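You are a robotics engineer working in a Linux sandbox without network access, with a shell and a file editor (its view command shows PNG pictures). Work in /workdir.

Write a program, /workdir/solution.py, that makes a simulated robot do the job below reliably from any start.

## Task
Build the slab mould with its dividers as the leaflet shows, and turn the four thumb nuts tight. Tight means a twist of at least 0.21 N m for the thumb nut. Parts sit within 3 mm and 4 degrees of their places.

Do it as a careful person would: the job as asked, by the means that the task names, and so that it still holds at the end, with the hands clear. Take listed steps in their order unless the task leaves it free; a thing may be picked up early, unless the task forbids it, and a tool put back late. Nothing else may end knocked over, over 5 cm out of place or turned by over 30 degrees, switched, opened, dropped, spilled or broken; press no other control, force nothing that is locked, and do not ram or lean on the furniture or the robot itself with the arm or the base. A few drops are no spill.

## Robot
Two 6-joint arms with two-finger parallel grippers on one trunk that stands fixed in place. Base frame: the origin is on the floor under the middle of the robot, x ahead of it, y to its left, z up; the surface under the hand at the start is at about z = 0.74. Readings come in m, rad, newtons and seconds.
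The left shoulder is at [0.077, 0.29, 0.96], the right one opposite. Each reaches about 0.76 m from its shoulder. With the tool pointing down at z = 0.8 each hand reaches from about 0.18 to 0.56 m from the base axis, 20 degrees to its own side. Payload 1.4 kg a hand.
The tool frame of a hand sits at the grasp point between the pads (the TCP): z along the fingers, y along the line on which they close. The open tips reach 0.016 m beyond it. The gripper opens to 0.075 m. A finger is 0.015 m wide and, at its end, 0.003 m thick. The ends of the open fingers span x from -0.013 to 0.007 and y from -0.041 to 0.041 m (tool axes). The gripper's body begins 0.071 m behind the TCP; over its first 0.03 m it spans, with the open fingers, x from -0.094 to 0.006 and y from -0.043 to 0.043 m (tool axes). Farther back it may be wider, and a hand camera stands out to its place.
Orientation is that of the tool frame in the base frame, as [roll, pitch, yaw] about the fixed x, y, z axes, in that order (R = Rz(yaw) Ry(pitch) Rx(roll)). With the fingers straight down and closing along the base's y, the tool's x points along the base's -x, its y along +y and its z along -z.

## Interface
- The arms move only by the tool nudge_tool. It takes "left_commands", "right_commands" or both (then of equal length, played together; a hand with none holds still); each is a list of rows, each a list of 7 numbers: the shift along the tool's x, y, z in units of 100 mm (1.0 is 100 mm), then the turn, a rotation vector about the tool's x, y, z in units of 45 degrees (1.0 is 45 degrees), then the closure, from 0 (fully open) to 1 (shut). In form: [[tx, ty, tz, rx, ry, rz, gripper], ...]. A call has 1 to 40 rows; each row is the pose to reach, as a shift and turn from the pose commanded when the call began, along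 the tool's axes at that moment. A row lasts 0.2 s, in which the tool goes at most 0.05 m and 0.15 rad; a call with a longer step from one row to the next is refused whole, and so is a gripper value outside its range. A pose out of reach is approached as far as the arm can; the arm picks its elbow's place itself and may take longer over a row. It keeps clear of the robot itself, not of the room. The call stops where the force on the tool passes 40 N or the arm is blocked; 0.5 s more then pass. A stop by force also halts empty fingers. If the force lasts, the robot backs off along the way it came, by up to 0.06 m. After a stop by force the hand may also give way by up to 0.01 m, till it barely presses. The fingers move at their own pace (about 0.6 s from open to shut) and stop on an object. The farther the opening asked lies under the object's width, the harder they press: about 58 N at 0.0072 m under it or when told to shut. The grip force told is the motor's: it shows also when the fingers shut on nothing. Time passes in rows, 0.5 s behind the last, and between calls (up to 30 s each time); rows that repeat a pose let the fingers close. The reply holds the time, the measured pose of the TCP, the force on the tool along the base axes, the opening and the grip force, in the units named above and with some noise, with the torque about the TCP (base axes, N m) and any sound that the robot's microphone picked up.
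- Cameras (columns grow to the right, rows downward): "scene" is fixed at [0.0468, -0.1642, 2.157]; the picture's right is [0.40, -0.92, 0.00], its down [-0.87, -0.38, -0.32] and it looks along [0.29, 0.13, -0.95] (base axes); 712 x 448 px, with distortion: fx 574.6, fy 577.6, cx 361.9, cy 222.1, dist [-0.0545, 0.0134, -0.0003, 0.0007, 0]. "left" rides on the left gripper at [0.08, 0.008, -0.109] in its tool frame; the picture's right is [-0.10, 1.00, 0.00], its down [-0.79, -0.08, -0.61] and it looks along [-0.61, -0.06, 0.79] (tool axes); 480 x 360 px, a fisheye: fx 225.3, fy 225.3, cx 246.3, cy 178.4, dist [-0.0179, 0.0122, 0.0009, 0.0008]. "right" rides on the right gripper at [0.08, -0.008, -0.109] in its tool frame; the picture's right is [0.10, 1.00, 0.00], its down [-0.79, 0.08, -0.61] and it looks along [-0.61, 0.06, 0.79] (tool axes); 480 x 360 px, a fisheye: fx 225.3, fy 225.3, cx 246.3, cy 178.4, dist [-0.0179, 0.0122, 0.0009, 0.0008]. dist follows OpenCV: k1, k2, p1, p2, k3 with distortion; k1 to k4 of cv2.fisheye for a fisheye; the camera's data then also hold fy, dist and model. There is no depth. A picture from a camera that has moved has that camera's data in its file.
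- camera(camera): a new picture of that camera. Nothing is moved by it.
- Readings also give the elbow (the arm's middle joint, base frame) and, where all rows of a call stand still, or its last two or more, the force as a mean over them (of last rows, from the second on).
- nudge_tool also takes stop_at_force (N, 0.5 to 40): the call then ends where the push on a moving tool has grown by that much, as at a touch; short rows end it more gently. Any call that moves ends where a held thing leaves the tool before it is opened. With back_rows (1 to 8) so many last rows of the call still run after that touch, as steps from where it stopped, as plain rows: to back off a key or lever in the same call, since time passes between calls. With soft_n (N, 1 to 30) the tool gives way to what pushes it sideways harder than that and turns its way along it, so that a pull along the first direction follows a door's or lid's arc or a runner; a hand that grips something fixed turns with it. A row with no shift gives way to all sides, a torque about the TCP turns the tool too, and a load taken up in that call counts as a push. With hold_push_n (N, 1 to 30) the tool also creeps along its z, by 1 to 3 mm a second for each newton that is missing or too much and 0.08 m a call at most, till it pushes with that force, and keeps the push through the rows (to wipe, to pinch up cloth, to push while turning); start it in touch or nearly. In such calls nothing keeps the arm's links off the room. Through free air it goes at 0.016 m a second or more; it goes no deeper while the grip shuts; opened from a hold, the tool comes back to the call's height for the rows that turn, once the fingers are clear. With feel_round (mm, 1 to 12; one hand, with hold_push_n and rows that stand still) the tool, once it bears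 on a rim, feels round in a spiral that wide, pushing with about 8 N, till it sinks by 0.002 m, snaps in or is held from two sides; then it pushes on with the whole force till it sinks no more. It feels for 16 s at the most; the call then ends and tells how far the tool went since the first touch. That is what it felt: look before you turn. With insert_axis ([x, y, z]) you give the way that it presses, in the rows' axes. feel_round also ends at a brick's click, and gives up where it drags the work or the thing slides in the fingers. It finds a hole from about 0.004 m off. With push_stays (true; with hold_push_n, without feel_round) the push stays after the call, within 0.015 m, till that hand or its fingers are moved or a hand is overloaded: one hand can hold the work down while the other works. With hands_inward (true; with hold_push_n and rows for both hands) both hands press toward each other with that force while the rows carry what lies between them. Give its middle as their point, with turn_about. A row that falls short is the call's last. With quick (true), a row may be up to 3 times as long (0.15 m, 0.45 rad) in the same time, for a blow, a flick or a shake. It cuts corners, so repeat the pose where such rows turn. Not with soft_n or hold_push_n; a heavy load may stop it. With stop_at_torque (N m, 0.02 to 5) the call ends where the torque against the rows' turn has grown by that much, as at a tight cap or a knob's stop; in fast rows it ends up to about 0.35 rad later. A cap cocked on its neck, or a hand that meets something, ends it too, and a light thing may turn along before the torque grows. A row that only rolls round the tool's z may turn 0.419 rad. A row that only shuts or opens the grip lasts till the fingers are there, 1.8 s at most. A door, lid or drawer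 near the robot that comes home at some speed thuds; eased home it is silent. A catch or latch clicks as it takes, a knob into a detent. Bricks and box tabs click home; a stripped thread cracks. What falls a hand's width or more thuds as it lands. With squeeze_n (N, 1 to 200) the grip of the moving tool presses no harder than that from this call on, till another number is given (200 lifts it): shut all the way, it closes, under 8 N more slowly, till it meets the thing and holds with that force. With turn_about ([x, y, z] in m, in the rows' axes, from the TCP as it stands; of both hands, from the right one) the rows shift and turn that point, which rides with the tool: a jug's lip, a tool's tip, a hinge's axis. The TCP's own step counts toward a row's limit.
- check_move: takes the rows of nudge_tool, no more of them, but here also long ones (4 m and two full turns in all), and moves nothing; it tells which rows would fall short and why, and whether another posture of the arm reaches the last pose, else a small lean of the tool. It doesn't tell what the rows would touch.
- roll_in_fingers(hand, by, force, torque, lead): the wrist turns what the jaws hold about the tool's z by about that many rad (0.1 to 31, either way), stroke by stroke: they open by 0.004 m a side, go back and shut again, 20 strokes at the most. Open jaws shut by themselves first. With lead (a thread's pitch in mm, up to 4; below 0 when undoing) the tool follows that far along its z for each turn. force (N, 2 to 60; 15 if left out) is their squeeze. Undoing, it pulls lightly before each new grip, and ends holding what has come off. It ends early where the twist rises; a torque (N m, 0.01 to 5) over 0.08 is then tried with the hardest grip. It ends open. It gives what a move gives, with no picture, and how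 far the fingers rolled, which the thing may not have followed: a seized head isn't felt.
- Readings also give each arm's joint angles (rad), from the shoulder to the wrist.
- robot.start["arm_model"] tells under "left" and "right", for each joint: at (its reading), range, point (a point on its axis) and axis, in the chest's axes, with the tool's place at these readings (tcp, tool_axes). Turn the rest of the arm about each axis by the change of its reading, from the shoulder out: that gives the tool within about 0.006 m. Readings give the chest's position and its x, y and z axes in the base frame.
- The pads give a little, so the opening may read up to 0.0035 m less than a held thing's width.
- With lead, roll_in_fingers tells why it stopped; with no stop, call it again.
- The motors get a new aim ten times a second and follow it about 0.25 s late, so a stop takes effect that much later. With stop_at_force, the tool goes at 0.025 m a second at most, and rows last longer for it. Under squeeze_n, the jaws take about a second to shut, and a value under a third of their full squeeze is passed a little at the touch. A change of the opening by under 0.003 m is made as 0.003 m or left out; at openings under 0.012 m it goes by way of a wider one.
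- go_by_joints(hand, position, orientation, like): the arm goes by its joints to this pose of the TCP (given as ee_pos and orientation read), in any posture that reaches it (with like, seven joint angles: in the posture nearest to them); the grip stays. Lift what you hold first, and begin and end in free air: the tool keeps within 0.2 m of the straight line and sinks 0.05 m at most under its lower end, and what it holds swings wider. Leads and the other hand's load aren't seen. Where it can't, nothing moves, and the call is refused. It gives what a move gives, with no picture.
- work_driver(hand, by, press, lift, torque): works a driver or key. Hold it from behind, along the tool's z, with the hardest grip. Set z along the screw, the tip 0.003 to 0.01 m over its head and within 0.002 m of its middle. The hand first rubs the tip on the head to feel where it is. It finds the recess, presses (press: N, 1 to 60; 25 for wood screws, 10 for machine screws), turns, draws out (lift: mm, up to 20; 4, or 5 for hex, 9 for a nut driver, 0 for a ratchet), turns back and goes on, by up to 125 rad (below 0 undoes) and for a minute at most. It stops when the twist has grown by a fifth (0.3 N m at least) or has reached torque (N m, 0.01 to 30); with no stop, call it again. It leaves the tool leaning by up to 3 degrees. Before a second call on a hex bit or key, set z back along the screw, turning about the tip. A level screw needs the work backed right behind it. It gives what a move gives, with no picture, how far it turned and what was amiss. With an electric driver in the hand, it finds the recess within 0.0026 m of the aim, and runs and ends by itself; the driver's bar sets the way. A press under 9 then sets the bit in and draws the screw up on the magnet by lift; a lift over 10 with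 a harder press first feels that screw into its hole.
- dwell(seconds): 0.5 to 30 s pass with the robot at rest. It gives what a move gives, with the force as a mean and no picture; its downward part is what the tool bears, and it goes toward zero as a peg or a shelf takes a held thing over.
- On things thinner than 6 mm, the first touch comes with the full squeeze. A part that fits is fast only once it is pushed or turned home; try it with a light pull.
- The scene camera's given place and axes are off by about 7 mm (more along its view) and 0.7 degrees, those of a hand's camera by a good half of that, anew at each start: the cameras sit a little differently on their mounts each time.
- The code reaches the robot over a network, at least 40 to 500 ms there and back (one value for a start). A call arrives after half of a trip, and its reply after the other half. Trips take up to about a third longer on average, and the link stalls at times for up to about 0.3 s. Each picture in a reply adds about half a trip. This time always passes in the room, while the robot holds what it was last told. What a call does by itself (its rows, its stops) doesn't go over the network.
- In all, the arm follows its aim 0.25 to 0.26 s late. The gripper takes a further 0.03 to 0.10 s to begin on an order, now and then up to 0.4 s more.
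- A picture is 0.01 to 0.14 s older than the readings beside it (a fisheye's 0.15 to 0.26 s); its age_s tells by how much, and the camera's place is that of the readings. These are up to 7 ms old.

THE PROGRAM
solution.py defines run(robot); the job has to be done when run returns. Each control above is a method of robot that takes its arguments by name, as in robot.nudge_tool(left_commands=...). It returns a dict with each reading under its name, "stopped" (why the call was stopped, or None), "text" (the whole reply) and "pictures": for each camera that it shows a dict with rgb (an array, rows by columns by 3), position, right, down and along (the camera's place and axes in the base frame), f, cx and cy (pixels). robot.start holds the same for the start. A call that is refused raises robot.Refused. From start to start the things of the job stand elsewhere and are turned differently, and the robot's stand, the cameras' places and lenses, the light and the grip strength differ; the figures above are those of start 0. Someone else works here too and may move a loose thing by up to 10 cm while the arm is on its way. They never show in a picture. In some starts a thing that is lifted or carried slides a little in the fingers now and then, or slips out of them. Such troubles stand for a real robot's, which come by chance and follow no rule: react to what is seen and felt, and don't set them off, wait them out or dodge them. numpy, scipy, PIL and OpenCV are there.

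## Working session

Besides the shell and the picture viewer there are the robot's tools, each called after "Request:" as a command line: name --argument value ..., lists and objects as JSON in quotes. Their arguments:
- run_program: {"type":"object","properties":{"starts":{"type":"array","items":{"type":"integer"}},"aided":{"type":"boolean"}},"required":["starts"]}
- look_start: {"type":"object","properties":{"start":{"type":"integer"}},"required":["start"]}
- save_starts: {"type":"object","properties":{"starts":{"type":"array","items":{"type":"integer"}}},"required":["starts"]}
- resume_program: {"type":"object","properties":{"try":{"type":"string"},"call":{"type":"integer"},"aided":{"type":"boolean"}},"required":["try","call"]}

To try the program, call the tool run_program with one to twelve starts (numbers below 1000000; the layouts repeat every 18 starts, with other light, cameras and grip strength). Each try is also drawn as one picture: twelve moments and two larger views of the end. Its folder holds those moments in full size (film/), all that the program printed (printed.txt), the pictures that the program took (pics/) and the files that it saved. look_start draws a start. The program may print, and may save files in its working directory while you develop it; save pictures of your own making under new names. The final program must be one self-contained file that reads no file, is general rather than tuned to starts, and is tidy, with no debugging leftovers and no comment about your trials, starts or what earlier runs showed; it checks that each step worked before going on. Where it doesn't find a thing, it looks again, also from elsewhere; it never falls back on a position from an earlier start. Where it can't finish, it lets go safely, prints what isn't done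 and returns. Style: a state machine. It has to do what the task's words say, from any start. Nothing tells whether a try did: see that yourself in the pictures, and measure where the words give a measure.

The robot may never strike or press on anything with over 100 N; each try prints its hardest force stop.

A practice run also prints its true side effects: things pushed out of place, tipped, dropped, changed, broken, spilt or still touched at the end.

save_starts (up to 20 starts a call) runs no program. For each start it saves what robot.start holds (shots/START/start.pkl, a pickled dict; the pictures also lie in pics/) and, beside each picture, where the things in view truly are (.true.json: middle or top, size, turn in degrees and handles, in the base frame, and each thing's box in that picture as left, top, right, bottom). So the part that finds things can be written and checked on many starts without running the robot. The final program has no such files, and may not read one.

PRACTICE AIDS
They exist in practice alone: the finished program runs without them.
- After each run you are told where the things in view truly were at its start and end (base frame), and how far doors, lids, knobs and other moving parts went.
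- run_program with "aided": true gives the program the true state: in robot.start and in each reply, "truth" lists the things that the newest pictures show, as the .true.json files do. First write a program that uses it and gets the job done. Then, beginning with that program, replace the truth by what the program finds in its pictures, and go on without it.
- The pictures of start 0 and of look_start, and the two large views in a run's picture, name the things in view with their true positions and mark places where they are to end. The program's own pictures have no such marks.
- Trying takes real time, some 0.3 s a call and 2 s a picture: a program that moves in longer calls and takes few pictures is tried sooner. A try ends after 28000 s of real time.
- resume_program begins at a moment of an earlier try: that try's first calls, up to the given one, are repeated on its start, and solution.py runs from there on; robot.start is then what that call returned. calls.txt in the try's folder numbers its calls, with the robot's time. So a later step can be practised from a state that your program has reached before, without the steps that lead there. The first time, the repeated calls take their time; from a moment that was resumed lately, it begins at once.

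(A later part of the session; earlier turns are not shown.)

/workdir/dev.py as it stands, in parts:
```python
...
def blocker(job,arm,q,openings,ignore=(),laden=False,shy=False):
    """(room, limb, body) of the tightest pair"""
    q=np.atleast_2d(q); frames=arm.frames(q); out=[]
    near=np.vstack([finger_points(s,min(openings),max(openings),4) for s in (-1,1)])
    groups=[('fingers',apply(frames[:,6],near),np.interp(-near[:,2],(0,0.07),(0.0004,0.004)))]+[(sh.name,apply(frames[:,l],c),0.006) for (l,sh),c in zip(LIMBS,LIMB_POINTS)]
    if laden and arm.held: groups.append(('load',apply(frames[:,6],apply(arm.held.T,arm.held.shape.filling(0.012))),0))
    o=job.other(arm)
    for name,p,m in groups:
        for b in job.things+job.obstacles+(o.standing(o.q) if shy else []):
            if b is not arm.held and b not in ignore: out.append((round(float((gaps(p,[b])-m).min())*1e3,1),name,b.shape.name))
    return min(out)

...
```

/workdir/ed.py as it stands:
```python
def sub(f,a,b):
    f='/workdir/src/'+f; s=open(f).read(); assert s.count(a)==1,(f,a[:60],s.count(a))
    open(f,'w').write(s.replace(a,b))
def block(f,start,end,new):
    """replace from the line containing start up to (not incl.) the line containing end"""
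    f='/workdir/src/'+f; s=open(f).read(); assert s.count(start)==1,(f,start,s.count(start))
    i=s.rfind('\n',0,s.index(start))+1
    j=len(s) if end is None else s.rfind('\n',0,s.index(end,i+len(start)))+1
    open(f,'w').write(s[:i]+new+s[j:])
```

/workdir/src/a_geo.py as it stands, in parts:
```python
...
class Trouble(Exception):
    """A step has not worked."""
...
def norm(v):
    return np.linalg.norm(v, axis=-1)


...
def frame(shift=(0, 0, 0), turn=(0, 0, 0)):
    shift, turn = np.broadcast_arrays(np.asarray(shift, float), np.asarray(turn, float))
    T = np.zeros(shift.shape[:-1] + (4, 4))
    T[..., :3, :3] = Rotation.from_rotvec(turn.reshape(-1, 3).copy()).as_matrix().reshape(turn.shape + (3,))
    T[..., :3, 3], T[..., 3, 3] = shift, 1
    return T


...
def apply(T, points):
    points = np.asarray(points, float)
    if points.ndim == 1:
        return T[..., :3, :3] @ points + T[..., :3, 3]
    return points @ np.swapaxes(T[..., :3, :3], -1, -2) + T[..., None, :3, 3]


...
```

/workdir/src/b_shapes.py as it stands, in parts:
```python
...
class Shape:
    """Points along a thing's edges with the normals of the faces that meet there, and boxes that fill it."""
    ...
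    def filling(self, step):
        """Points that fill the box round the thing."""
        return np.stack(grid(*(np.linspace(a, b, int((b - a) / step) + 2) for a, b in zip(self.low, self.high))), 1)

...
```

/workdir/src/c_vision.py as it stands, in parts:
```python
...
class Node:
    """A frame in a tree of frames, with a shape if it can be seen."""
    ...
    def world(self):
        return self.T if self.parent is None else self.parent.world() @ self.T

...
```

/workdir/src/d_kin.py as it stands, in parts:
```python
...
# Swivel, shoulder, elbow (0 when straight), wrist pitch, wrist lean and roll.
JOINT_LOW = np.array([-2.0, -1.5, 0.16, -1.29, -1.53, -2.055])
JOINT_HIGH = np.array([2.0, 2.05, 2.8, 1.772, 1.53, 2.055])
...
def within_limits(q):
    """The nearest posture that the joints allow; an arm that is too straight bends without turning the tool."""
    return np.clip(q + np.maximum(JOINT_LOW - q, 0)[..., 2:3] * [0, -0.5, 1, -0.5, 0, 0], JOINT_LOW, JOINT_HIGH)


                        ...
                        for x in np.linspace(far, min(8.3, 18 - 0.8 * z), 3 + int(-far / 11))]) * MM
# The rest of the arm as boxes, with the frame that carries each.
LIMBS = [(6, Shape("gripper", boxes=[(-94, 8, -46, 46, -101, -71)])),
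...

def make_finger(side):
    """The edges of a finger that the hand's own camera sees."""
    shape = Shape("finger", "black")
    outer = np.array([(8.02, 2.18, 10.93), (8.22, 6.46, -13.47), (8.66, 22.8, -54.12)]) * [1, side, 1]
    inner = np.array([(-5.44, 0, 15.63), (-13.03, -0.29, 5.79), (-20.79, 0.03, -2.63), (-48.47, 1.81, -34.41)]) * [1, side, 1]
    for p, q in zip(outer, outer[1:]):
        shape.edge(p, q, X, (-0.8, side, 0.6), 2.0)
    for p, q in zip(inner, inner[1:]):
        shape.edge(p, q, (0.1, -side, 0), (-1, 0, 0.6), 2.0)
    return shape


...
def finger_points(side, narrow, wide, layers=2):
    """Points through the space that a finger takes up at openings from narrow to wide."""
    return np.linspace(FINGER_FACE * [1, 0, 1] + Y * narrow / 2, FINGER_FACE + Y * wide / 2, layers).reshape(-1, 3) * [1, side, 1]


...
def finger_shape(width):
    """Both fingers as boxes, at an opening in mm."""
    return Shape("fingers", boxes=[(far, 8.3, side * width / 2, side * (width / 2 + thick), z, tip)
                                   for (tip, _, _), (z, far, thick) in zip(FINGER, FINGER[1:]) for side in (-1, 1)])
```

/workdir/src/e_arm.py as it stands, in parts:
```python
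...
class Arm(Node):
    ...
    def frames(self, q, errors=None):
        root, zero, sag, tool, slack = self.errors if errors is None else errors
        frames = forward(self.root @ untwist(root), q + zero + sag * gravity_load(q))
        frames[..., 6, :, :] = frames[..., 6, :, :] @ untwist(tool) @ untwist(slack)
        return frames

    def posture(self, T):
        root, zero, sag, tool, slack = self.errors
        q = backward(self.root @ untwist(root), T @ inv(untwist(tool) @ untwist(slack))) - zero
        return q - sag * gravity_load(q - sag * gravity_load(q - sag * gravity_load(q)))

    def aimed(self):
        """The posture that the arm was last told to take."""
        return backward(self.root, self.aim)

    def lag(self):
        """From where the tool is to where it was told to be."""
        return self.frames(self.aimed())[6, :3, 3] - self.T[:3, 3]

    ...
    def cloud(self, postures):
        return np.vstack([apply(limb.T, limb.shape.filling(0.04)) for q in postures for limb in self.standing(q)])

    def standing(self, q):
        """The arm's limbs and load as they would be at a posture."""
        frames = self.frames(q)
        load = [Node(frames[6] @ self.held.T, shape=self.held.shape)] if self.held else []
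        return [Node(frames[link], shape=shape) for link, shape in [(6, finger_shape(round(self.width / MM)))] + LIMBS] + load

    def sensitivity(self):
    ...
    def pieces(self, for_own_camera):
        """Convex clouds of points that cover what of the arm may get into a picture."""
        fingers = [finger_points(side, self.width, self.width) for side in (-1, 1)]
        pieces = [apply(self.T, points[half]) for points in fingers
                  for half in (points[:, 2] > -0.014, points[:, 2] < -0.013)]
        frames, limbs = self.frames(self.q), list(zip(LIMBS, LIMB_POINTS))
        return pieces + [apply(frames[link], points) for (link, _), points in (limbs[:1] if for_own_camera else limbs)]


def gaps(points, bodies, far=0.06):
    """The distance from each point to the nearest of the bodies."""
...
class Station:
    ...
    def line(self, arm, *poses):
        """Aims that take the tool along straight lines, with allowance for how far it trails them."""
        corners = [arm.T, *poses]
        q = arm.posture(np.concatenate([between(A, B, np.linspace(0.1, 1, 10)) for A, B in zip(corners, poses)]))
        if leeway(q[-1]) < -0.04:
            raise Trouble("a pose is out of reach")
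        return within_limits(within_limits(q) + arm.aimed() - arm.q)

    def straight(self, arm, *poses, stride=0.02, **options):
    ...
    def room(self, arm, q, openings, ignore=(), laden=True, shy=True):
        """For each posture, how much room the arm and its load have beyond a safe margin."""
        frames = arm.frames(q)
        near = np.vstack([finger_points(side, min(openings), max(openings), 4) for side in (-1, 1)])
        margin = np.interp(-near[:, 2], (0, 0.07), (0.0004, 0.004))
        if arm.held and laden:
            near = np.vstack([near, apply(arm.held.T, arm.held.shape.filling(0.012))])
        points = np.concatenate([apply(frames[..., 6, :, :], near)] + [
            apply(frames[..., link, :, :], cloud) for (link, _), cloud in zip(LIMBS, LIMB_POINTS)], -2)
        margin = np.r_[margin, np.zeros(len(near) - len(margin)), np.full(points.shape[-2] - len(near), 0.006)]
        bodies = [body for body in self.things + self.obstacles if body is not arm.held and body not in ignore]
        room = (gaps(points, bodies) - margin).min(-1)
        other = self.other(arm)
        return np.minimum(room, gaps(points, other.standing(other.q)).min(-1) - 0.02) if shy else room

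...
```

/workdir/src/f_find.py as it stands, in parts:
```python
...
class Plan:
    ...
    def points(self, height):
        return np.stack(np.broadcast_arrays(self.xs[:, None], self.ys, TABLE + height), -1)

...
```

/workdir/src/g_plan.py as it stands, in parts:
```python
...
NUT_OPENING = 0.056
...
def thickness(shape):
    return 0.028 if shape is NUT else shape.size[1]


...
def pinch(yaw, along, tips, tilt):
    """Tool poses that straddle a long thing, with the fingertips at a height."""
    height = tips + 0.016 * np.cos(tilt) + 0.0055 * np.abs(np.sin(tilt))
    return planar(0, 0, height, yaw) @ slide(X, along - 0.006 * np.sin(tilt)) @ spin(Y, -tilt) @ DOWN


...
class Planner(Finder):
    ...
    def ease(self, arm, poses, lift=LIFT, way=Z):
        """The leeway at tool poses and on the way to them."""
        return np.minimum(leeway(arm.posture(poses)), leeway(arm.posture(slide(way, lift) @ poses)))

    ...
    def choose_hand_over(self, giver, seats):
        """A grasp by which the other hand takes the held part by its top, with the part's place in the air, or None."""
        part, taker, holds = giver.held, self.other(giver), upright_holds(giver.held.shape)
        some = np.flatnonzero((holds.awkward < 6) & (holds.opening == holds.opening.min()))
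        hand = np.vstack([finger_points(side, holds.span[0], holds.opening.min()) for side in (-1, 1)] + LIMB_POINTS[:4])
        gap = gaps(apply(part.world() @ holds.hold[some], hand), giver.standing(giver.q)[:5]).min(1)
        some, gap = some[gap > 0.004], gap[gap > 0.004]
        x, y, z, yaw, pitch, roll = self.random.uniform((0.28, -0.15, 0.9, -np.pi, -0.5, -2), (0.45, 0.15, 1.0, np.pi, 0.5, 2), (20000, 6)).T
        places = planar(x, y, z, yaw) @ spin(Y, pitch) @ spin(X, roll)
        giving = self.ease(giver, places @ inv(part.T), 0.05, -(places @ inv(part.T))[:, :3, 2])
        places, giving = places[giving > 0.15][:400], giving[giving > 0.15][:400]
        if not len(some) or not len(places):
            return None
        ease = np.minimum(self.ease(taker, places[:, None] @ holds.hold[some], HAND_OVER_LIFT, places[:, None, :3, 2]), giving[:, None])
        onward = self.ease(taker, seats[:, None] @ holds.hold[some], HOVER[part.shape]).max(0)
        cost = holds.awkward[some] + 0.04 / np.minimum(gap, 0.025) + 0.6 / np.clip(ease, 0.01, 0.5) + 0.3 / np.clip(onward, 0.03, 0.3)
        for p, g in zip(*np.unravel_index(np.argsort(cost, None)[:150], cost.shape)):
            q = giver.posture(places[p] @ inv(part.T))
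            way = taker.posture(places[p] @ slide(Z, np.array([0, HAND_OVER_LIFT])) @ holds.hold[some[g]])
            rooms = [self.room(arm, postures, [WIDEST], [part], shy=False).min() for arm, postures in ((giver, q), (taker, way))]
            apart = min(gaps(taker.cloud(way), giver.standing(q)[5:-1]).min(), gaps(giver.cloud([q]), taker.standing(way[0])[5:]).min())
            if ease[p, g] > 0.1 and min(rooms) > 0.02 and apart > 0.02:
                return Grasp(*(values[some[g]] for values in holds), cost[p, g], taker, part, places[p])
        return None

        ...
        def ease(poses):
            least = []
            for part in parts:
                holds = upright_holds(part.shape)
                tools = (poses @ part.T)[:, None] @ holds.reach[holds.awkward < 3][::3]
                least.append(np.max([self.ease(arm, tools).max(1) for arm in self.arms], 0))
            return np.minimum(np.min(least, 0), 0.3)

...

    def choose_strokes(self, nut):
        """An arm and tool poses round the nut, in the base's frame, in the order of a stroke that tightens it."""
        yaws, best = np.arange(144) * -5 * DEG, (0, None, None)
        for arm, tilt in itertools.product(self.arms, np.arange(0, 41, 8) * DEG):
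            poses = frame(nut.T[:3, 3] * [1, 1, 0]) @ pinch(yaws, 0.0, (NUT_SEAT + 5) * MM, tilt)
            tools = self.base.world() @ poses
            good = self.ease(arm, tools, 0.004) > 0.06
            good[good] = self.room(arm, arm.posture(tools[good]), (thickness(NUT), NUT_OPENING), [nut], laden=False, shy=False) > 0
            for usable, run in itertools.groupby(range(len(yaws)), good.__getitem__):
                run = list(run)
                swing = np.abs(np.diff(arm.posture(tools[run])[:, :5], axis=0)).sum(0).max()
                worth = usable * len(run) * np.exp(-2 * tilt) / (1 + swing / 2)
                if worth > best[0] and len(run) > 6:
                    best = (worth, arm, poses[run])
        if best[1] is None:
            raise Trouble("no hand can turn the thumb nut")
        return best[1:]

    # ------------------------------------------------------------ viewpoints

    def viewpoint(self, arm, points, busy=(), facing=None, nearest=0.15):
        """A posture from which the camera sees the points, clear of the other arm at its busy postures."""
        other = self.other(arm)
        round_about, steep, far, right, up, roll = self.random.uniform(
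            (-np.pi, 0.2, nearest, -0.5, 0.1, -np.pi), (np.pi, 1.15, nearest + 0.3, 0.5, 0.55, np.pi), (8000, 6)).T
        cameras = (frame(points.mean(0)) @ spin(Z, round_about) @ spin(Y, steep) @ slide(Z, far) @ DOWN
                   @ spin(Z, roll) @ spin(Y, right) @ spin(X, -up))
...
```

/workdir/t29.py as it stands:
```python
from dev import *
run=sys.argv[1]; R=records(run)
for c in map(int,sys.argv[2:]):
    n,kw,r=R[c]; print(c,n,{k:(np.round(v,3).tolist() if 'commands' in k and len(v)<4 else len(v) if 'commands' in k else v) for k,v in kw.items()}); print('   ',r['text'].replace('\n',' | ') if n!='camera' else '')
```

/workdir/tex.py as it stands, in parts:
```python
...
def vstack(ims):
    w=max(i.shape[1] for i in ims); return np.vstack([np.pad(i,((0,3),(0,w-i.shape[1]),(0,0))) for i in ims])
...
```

View /workdir/v/a.png

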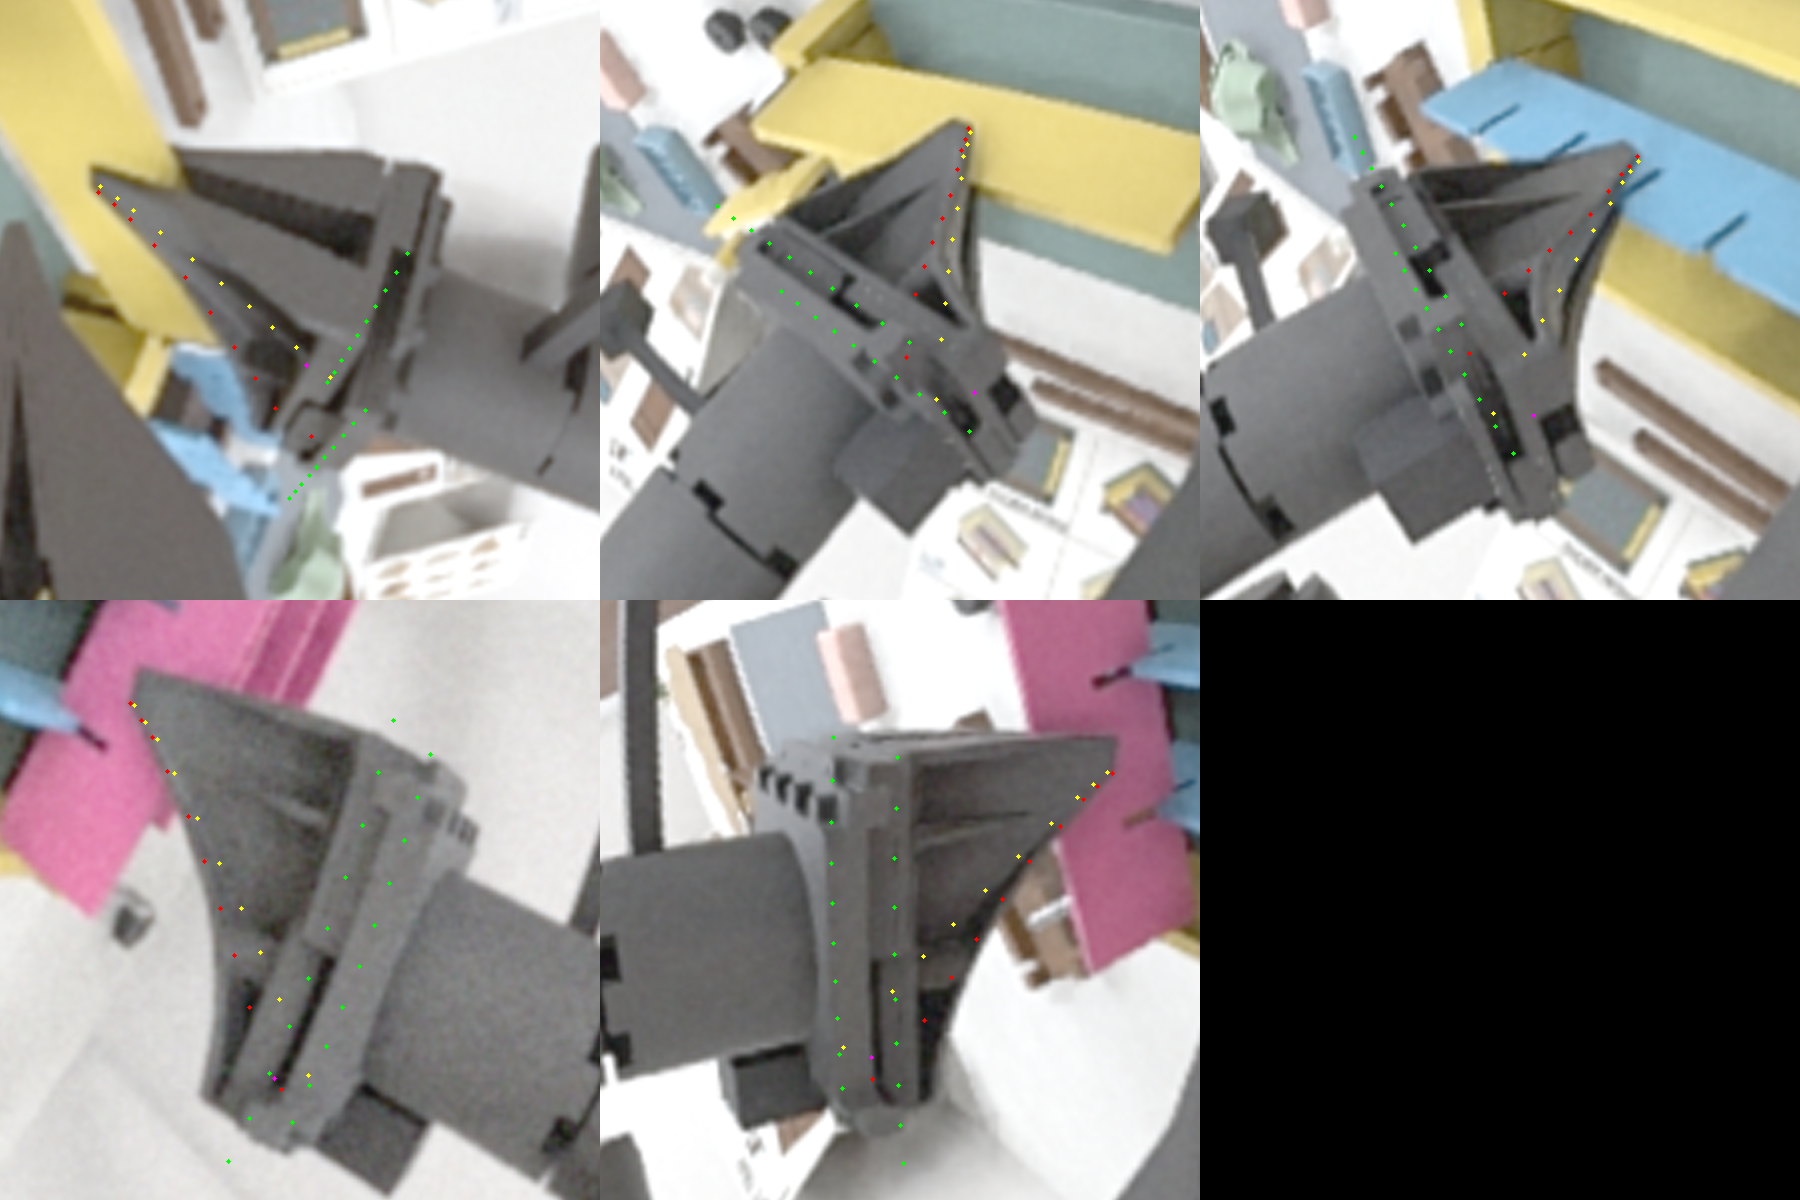

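```bash
cd /workdir; for r in runs/01[4-9]_* runs/02[0-3]_*; do f=$r/log.txt; [ -f $f ] || f=$r/printed.txt; echo "$r picks=$(grep -c '] grasp' $f) drop=$(grep -c DROPPING $f) slip=$(grep -c 'slipped' $f) troubles=$(grep -c 'TROUBLE' $f) | $(grep slipped $f | sed 's/.*TROUBLE//; s/has slipped.*//' | tr '\n' ';' | cut -c1-150) | $(tail -n1 $r/printed.txt | cut -c1-60)"; done
```

```text
runs/014_start0 picks=18 drop=0 slip=0 troubles=0 |  | 
runs/014_start12 picks=15 drop=0 slip=0 troubles=1 |  | fetch: a move was cut short: out of reach
runs/014_start15 picks=2 drop=0 slip=0 troubles=1 |  | put_down: the thumb nut is not seen in the hand
runs/014_start5 picks=7 drop=0 slip=0 troubles=1 |  | pick: the side wall is not where it was
runs/015_start1 picks=9 drop=0 slip=0 troubles=9 |  | find: a move was cut short: out of reach
runs/015_start10 picks=12 drop=0 slip=1 troubles=7 |  fit the short divider ; | find: the short divider is not in sight
runs/015_start12 picks=17 drop=0 slip=0 troubles=7 |  | screw: the thumb nut is not where it was
runs/015_start15 picks=10 drop=0 slip=0 troubles=8 |  | carry: the side wall is held awkwardly
runs/015_start2 picks=19 drop=0 slip=0 troubles=10 |  | screw: the thumb nut is not where it was
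runs/015_start3 picks=16 drop=0 slip=0 troubles=9 |  | screw: the thumb nut is not where it was
runs/015_start4 picks=15 drop=0 slip=0 troubles=9 |  | fit: the clamp bar does not go in
runs/015_start5 picks=7 drop=0 slip=0 troubles=7 |  | choose: no hand can take the side wall
runs/015_start6 picks=12 drop=0 slip=0 troubles=10 |  | fit: the left arm has no free way
runs/015_start7 picks=16 drop=0 slip=0 troubles=7 |  | screw: the thumb nut is not where it was
runs/015_start8 picks=11 drop=0 slip=0 troubles=7 |  | pick: the end wall is not where it was
runs/015_start9 picks=14 drop=0 slip=0 troubles=7 |  | carry: the short divider is held awkwardly
runs/016_start0 picks=19 drop=0 slip=0 troubles=1 |  | The mould is built and its four thumb nuts are tight.
runs/016_start15 picks=20 drop=0 slip=0 troubles=10 |  | The mould is built and its four thumb nuts are tight.
runs/016_start2 picks=9 drop=0 slip=0 troubles=14 |  | Not done: 1 x long divider not fitted, 4 x short divider not
runs/016_start5 picks=8 drop=0 slip=0 troubles=13 |  | Not done: 1 x side wall not fitted, 2 x long divider not fit
runs/017_start14 picks=20 drop=0 slip=0 troubles=0 |  | The mould is built and its four thumb nuts are tight.
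runs/017_start16 picks=6 drop=0 slip=0 troubles=14 |  | Not done: 2 x side wall not fitted, 2 x long divider not fit
runs/017_start2 picks=19 drop=0 slip=0 troubles=0 |  | The mould is built and its four thumb nuts are tight.
runs/017_start5 picks=18 drop=0 slip=0 troubles=13 |  | Not done: 3 x thumb nut not fitted, 3 x thumb nut not tight
runs/018_start16 picks=19 drop=3 slip=3 troubles=4 |  put_down the thumb nut ; fit the clamp bar ; pick the thumb nut ; | pick: the thumb nut has slipped out of the right hand
runs/018_start17 picks=4 drop=1 slip=1 troubles=13 |  fit the end wall ; | Not done: 2 x end wall not fitted, 2 x side wall not fitted,
runs/018_start22 picks=2 drop=1 slip=1 troubles=13 |  pick the thumb nut ; | Not done: 2 x end wall not fitted, 2 x side wall not fitted,
runs/018_start26 picks=23 drop=6 slip=6 troubles=6 |  put_down the thumb nut ; pick the end wall ; pick the side wall ; pick the long divider ; fit the short divider ; fit the clamp bar ; | fit: the clamp bar has slipped out of the right hand
runs/019_start22 picks=0 drop=0 slip=0 troubles=12 |  | Not done: 2 x end wall not fitted, 2 x side wall not fitted,
runs/020_start22 picks=12 drop=0 slip=0 troubles=12 |  | Not done: 2 x end wall not fitted, 2 x side wall not fitted,
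runs/021_start22 picks=5 drop=0 slip=0 troubles=0 |  | 
runs/022_start109 picks=0 drop=0 slip=1 troubles=0 | put_down: the thumb nut ; | The mould is built and its four thumb nuts are tight.
runs/022_start111 picks=0 drop=0 slip=0 troubles=0 |  | The mould is built and its four thumb nuts are tight.
runs/022_start112 picks=0 drop=0 slip=0 troubles=0 |  | Not done: 1 x clamp bar not fitted, 4 x thumb nut not fitted
runs/022_start116 picks=0 drop=0 slip=0 troubles=0 |  | Not done: 1 x thumb nut not tight
runs/023_start109 picks=19 drop=0 slip=1 troubles=14 |  pick the end wall ; | Not done: 1 x end wall not fitted, 2 x side wall not fitted,
runs/023_start111 picks=19 drop=0 slip=0 troubles=0 |  | The mould is built and its four thumb nuts are tight.
runs/023_start112 picks=14 drop=0 slip=0 troubles=13 |  | Not done: 1 x clamp bar not fitted, 4 x thumb nut not fitted
runs/023_start116 picks=34 drop=0 slip=2 troubles=27 |  put_down the thumb nut ; put_down the end wall ; | Not done: 1 x short divider not fitted, 1 x thumb nut not fi
```

```bash
cd /workdir; cat fake.py t15.py dry.sh t46.py | head -220
```

```text
from dev import *
from lay import true_things,canvas,paint,px
class FakeRobot:
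    def __init__(s,n): s.start=pickle.load(open(f'/workdir/shots/{n}/start.pkl','rb'))
def fake(n,cls=None):
    st=(cls or Handler)(FakeRobot(n)); th=true_things(n)
    st.base=[t for t in th if t.shape is BASE][0]
    for rack,loads in RACK_LOADS.items():
        parts=[t for t in th if t.shape in [s for s,_ in loads]]
        c=np.mean([t.T[:3,3] for t in parts],0); yaw=yaw_of(parts[0].T)
        if len(parts)<4: print('rack incomplete',n)
        r=Node(planar(c[0],c[1],TABLE,yaw),None,rack); th.append(r)
        for t in parts: t.attach(r)
    st.things=th
    for a in st.arms: a.q=st.home(a); a.aim=forward(a.root,a.q)[6]; a.T=a.frames(a.q)[6]
    return st
# offline dry run of the planner on true layouts
from fake import *
LOG[0]=open('/dev/null','w')
def dry(n):
    st=fake(n,Job); st.first_places={t:t.world() for t in st.things}
    c=np.vstack([apply(t.world(),t.shape.filling(1)) for t in st.things])[:,:2]; st.patch=c.min(0),c.max(0)
    x,y=max((t.T[0,3],t.T[1,3]) for t in st.things if t.shape is BAR)
    st.obstacles=FURNITURE+[Node(frame((x+0.028,y,TABLE),(0,12*DEG,0)),shape=Shape('leaflet',boxes=[(0,99,-225,225,0,330)]))]
    ox,oy=np.round(st.base.T[:2,3]/0.05)*0.05-[0.45,0]
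    for cx,cy,a,b,h in ((326,-465,72,44,28),(454,-467,100,72,28),(558,-469,45,20,70)):
        st.obstacles.append(Node(planar(cx*MM+ox,cy*MM+oy,TABLE,0),shape=Shape('clutter',boxes=[(-a/2-5,a/2+5,-b/2-5,b/2+5,0,h)])))
    rng=np.random.default_rng(n+int(os.environ.get('SEED',0)))
    for a in st.arms:
        a.errors[1]=rng.normal(0,1.7*DEG,6); a.errors[0]=rng.normal(0,sigma(2,0.3)); a.q=st.home(a); a.aim=forward(a.root,a.q)[6]; a.T=a.frames(a.q)[6]
    st.to_arrange=[st.base]+[t for t in st.things if t.shape in RACK_LOADS]
    out=[]; ims=[paint(canvas(),sorted(st.things,key=lambda t:t.world()[2,3]))]; slow=0
    def drag(thing,grasps,goal):
        out.append(f'drag {thing.shape.name} {((goal-thing.T)[:2,3]/MM).round()} {wrap(yaw_of(goal)-yaw_of(thing.T))/DEG:.0f} c{max(g.cost for g in grasps):.0f}'); thing.T=goal
    st.drag=drag; state='choose'
    try:
      for k in range(140):
        t0=time.time()
        if state in('choose','arrange','plan'):
            if state=='plan' and not st.loose(st.due()): out.append('(no more '+st.due().name+')'); break
            state=getattr(st,state)()
            if not st.to_arrange and len(ims)==1: ims.append(paint(canvas(),sorted(st.things,key=lambda t:t.world()[2,3])))
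        elif state=='pick':
            g=st.grasp; lean=norm(twist(inv(g.hold)@g.reach)[3:])/DEG
            direct=st.spot is None and abs(g.place[2,3]-g.thing.world()[2,3]-0.06)>1e-4
            if not direct or g.cost>3.5: out.append(f"{'stage ' if st.spot is not None else '' if direct else 'HANDOVER '}{g.thing.shape.name[:5]} {g.cost:.1f}"+(f' lean{lean:.0f}' if lean>1 else ''))
            if st.spot is None and not direct: g=g._replace(place=st.seat_poses(g.thing.shape)[0])
            g.thing.parent,g.thing.T=(None,g.place) if st.spot is not None else (st.base,inv(st.base.world())@g.place); state='choose'; st.spot=None
        elif state=='fetch':
            b=st.loose(BAR)[0]; a,sw,o=st.goal; out.append(f'hook {a.hand[0]} {wrap(yaw_of(o)-yaw_of(b.T))/DEG:.0f} p{180-tilt_of(sw[0])/DEG:.0f}'); b.T=o; out[-1]+=f' @{o[:2,3].round(3)}'; ims.append(paint(canvas(),sorted(st.things,key=lambda t:t.world()[2,3]))); st.goal=None; state='choose'
        elif state=='screw':
            nut=st.slack_nuts()[0]; a,s=st.choose_strokes(nut); st.twists[nut]=1
            out.append(f'{len(s)*5}/{180-tilt_of(s[0])/DEG:.0f}'); state='choose'
        else: break
        slow=max(slow,time.time()-t0)
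    except Trouble as e: out.append(f'TROUBLE {e}')
    print(n,f'[{slow:.0f}s]',state,' | '.join(out),flush=True); cv2.imwrite(f'v/dry{n}.png',mont(ims,3))
for n in map(int,sys.argv[1:]): dry(n)
export OMP_NUM_THREADS=1 OPENBLAS_NUM_THREADS=1; (python3 t15.py 0 1 2 3 4 5 6 7 8 > v/d0.txt 2>&1 & python3 t15.py 9 10 11 12 13 14 15 16 17 > v/d1.txt 2>&1; wait); tail -n 12 v/d0.txt v/d1.txt
from dev import *
seen={}
for run in sorted(os.listdir('runs'),reverse=True):
    f=f'runs/{run}/state/0013.pkl'
    if not os.path.exists(f): continue
    n=int(run.split('start')[1])
    if n%18 in seen: continue
    try: j=load_state(run,13)
    except Exception as e: print(run,e); continue
    if j.base is None: continue
    seen[n%18]=run
    print(n%18,run,'base',j.base.T[:2,3].round(2),'nuts',*[t.T[:2,3].round(2) for t in j.things if t.shape is NUT],'bars',*[t.T[:2,3].round(2) for t in j.things if t.shape is BAR],'walls',*[t.T[:2,3].round(2) for t in j.things if t.shape is END_WALL])
print(sorted(seen))
```

```bash
cd /workdir; cp -r src src_bak_0245; python3 - <<'E'
from ed import *
block('d_kin.py','# The rest of the arm as boxes','def make_finger','''# The rest of the arm as boxes: the frame that carries each, and how closely it is filled with points.
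HAND = [(6, Shape("slides", boxes=[(-85, 8, -46, 46, -71, -60)]), 0.012),
        (6, Shape("gripper", boxes=[(-94, 8, -46, 46, -101, -71)]), 0.016),
        (6, Shape("wrist", boxes=[(-80, -8, -36, 36, -200, -101)]), 0.025),
        (6, Shape("camera", boxes=[(64, 106, -26, 26, -138, -97)]), 0.02),
        (6, Shape("stalk", boxes=[(-8, 70, -10, 10, -135, -108)]), 0.03)]
LIMBS = HAND + [(3, Shape("wrist link", boxes=[(-58, 58, -58, 58, -50, 110)]), 0.05),
                (2, Shape("forearm", boxes=[(-75, 35, -40, 40, -40, 250)]), 0.05),
                (1, Shape("upper arm", boxes=[(-40, 40, -45, 45, 0, 264)]), 0.05)]
LIMB_POINTS = [(link, shape.filling(step)) for link, shape, step in LIMBS]


''')
sub('d_kin.py','JOINT_LOW = np.array([-2.0, -1.5, 0.16,','JOINT_LOW = np.array([-2.0, -1.5, 0.29,')
sub('e_arm.py','''        return [Node(frames[link], shape=shape) for link, shape in [(6, finger_shape(round(self.width / MM)))] + LIMBS] + load
''','''        fingers = Node(frames[6], shape=finger_shape(round(self.width / MM)))
        return [Node(frames[link], shape=shape) for link, shape, _ in LIMBS] + [fingers] + load
''')
sub('e_arm.py','''        frames, limbs = self.frames(self.q), list(zip(LIMBS, LIMB_POINTS))
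        return pieces + [apply(frames[link], points) for (link, _), points in (limbs[:1] if for_own_camera else limbs)]
''','''        frames = self.frames(self.q)
        return pieces + [apply(frames[link], points) for link, points in (LIMB_POINTS[1:2] if for_own_camera else LIMB_POINTS)]
''')
sub('e_arm.py','apply(frames[..., link, :, :], cloud) for (link, _), cloud in zip(LIMBS, LIMB_POINTS)], -2)','apply(frames[..., link, :, :], cloud) for link, cloud in LIMB_POINTS], -2)')
sub('e_arm.py','''        return within_limits(within_limits(q) + arm.aimed() - arm.q)
''','''        return within_limits(within_limits(q) + (arm.aimed() - arm.q) * (norm(arm.lag()) < 0.03))
''')
sub('g_plan.py','''        hand = np.vstack([finger_points(side, holds.span[0], holds.opening.min()) for side in (-1, 1)] + LIMB_POINTS[:4])
        gap = gaps(apply(part.world() @ holds.hold[some], hand), giver.standing(giver.q)[:5]).min(1)
''','''        hand = np.vstack([finger_points(side, holds.span[0], holds.opening.min()) for side in (-1, 1)]
                         + [points for _, points in LIMB_POINTS[:len(HAND)]])
        gap = gaps(apply(part.world() @ holds.hold[some], hand), giver.standing(giver.q)[:-1]).min(1)
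''')
sub('g_plan.py','''            apart = min(gaps(taker.cloud(way), giver.standing(q)[5:-1]).min(), gaps(giver.cloud([q]), taker.standing(way[0])[5:]).min())
''','''            apart = min(gaps(taker.cloud(way), giver.standing(q)[len(HAND):len(LIMBS)]).min(),
                        gaps(giver.cloud([q]), taker.standing(way[0])[len(HAND):len(LIMBS)]).min())
''')
block('g_plan.py','    def choose_strokes','    # ------------------------------------------------------------ viewpoints','''    def choose_strokes(self, nut):
        """An arm, if it can be a well bent one, and tool poses in the base's frame for a stroke that tightens the nut."""
        yaws, best = np.arange(144) * -5 * DEG, (0, None, None)
        for arm, tilt in itertools.product(self.arms, np.arange(0, 41, 8) * DEG):
            poses = frame(nut.T[:3, 3] * [1, 1, 0]) @ pinch(yaws, 0.0, (NUT_SEAT + 5) * MM, tilt)
            tools = self.base.world() @ poses
            q, good = arm.posture(tools), self.ease(arm, tools, 0.02) > 0.06
            good[good] = self.room(arm, q[good], (thickness(NUT), NUT_OPENING), [nut], laden=False, shy=False) > 0
            for bend in (0.8, 0.6, 0.35):
                for usable, run in itertools.groupby(range(len(yaws)), (good & (q[:, 2] > bend)).__getitem__):
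                    run = list(run)
                    swing = np.abs(np.diff(q[run, :5], axis=0)).sum(0).max()
                    worth = usable * len(run) * bend ** 2 * np.exp(-2 * tilt) / (1 + swing / 2)
                    if worth > best[0] and len(run) > 6:
                        best = (worth, arm, poses[run])
        if best[1] is None:
            raise Trouble("no hand can turn the thumb nut")
        return best[1:]

''')
E
sed -i 's/for (l,sh),c in zip(LIMBS,LIMB_POINTS)/for (l,sh,_),(_,c) in zip(LIMBS,LIMB_POINTS)/' dev.py
grep -n "LIMB" src/*.py; grep -n "standing(" src/*.py | cut -c1-200; sed -n '/^\[1[4-9]\]/p' runs/023_start109/log.txt | cut -c1-250 | head -30; python3 t29.py 023_start109 16 18 | cut -c1-1500
```

```text
src/d_kin.py:72:LIMBS = HAND + [(3, Shape("wrist link", boxes=[(-58, 58, -58, 58, -50, 110)]), 0.05),
src/d_kin.py:75:LIMB_POINTS = [(link, shape.filling(step)) for link, shape, step in LIMBS]
src/e_arm.py:67:        return [Node(frames[link], shape=shape) for link, shape, _ in LIMBS] + [fingers] + load
src/e_arm.py:85:        return pieces + [apply(frames[link], points) for link, points in (LIMB_POINTS[1:2] if for_own_camera else LIMB_POINTS)]
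src/e_arm.py:218:            apply(frames[..., link, :, :], cloud) for link, cloud in LIMB_POINTS], -2)
src/g_plan.py:225:                         + [points for _, points in LIMB_POINTS[:len(HAND)]])
src/g_plan.py:241:            apart = min(gaps(taker.cloud(way), giver.standing(q)[len(HAND):len(LIMBS)]).min(),
src/g_plan.py:242:                        gaps(giver.cloud([q]), taker.standing(way[0])[len(HAND):len(LIMBS)]).min())
src/e_arm.py:60:        return np.vstack([apply(limb.T, limb.shape.filling(0.04)) for q in postures for limb in self.standing(q)])
src/e_arm.py:62:    def standing(self, q):
src/e_arm.py:223:        return np.minimum(room, gaps(points, other.standing(other.q)).min(-1) - 0.02) if shy else room
src/e_arm.py:260:        if gaps(arm.cloud(arm.posture(np.array(poses))), other.standing(other.q)).min() < 0.055:
src/g_plan.py:226:        gap = gaps(apply(part.world() @ holds.hold[some], hand), giver.standing(giver.q)[:-1]).min(1)
src/g_plan.py:241:            apart = min(gaps(taker.cloud(way), giver.standing(q)[len(HAND):len(LIMBS)]).min(),
src/g_plan.py:242:                        gaps(giver.cloud([q]), taker.standing(way[0])[len(HAND):len(LIMBS)]).min())
src/g_plan.py:405:        limbs = [limb for posture in (busy if len(busy) else [other.q]) for limb in other.standing(posture)]
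[15] fit 2.3 short:0.72/39 short:0.74/19 short:0.49/49 end w:0.00/7
[17] fit 0.8 short:0.75/20 short:0.62/52
[18] nudge_tool t: 47.2 | left_ee_pos: [0.3813, 0.004, 0.7788] | left_orientation: [-3.091, 0.145, -2.825] | left_wrist_force: [-1.6, 1.2, -0.4] | left_ft_torque: [0.03, 0.02, 0.0] | left_gripper_width: 0.0499 | left_gripper_force: 0.1 | left_joint a
[18] TROUBLE pick the hand has met something 
[18] == recover t 47.2
16 nudge_tool {'left_commands': [[0.021, 0.003, 0.067, 0.002, -0.001, -0.003, 0.333], [0.043, 0.007, 0.134, 0.004, -0.001, -0.005, 0.333], [0.043, 0.007, 0.134, 0.004, -0.001, -0.005, 0.333]], 'stop_at_force': 16}
    t: 44.7 | left_ee_pos: [0.3817, 0.0023, 0.7883] | left_orientation: [-3.089, 0.141, -2.829] | left_wrist_force: [0.0, 0.1, 0.2] | left_ft_torque: [-0.02, 0.03, 0.02] | left_gripper_width: 0.0499 | left_gripper_force: 0.0 | left_joint angles: [0.696, 0.789, 0.0, 1.491, 0.744, 1.662, 1.0] | left_elbow: [0.219, 0.1671, 1.146] | right_ee_pos: [0.3203, -0.3302, 0.9898] | right_orientation: [-3.138, 0.001, 3.135] | right_wrist_force: [-0.8, 0.2, 0.9] | right_ft_torque: [-0.02, -0.04, -0.02] | right_gripper_width: 0.0 | right_gripper_force: 40.4 | right_joint angles: [-0.098, 0.126, 0.0, 1.653, 1.361, 1.574, -0.091] | right_elbow: [0.113, -0.305, 1.222] | left joints allow a turn about the tool's z of: [3.142, -1.047] | chest position: [-0.0001, -0.0002, 0.9599] | chest axes: [[1.0, 0.0, 0.0], [0.0, 1.0, 0.0], [0.0, 0.0, 1.0]]
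18 nudge_tool {'left_commands': 4, 'stop_at_force': 16}
    t: 47.2 | left_ee_pos: [0.3813, 0.004, 0.7788] | left_orientation: [-3.091, 0.145, -2.825] | left_wrist_force: [-1.6, 1.2, -0.4] | left_ft_torque: [0.03, 0.02, 0.0] | left_gripper_width: 0.0499 | left_gripper_force: 0.1 | left_joint angles: [0.696, 0.799, 0.0, 1.513, 0.709, 1.665, 1.004] | left_elbow: [0.221, 0.166, 1.1439] | right_ee_pos: [0.3205, -0.3303, 0.9897] | right_orientation: [-3.138, 0.003, 3.135] | right_wrist_force: [-0.9, -0.4, 0.5] | right_ft_torque: [0.02, -0.03, 0.04] | right_gripper_width: 0.0 | right_gripper_force: 39.9 | right_joint angles: [-0.098, 0.126, 0.0, 1.653, 1.36, 1.574, -0.091] | right_elbow: [0.113, -0.305, 1.222] | left joints allow a turn about the tool's z of: [3.142, -1.047] | chest position: [-0.0001, -0.0002, 0.9599] | chest axes: [[1.0, 0.0, 0.0], [0.0, 1.0, 0.0], [0.0, 0.0, 1.0]] | stopped in row 3 (left hand): the force on the tool changed by as much as was asked; the commanded pose now lies on the row's line, as far along as the tool got
```

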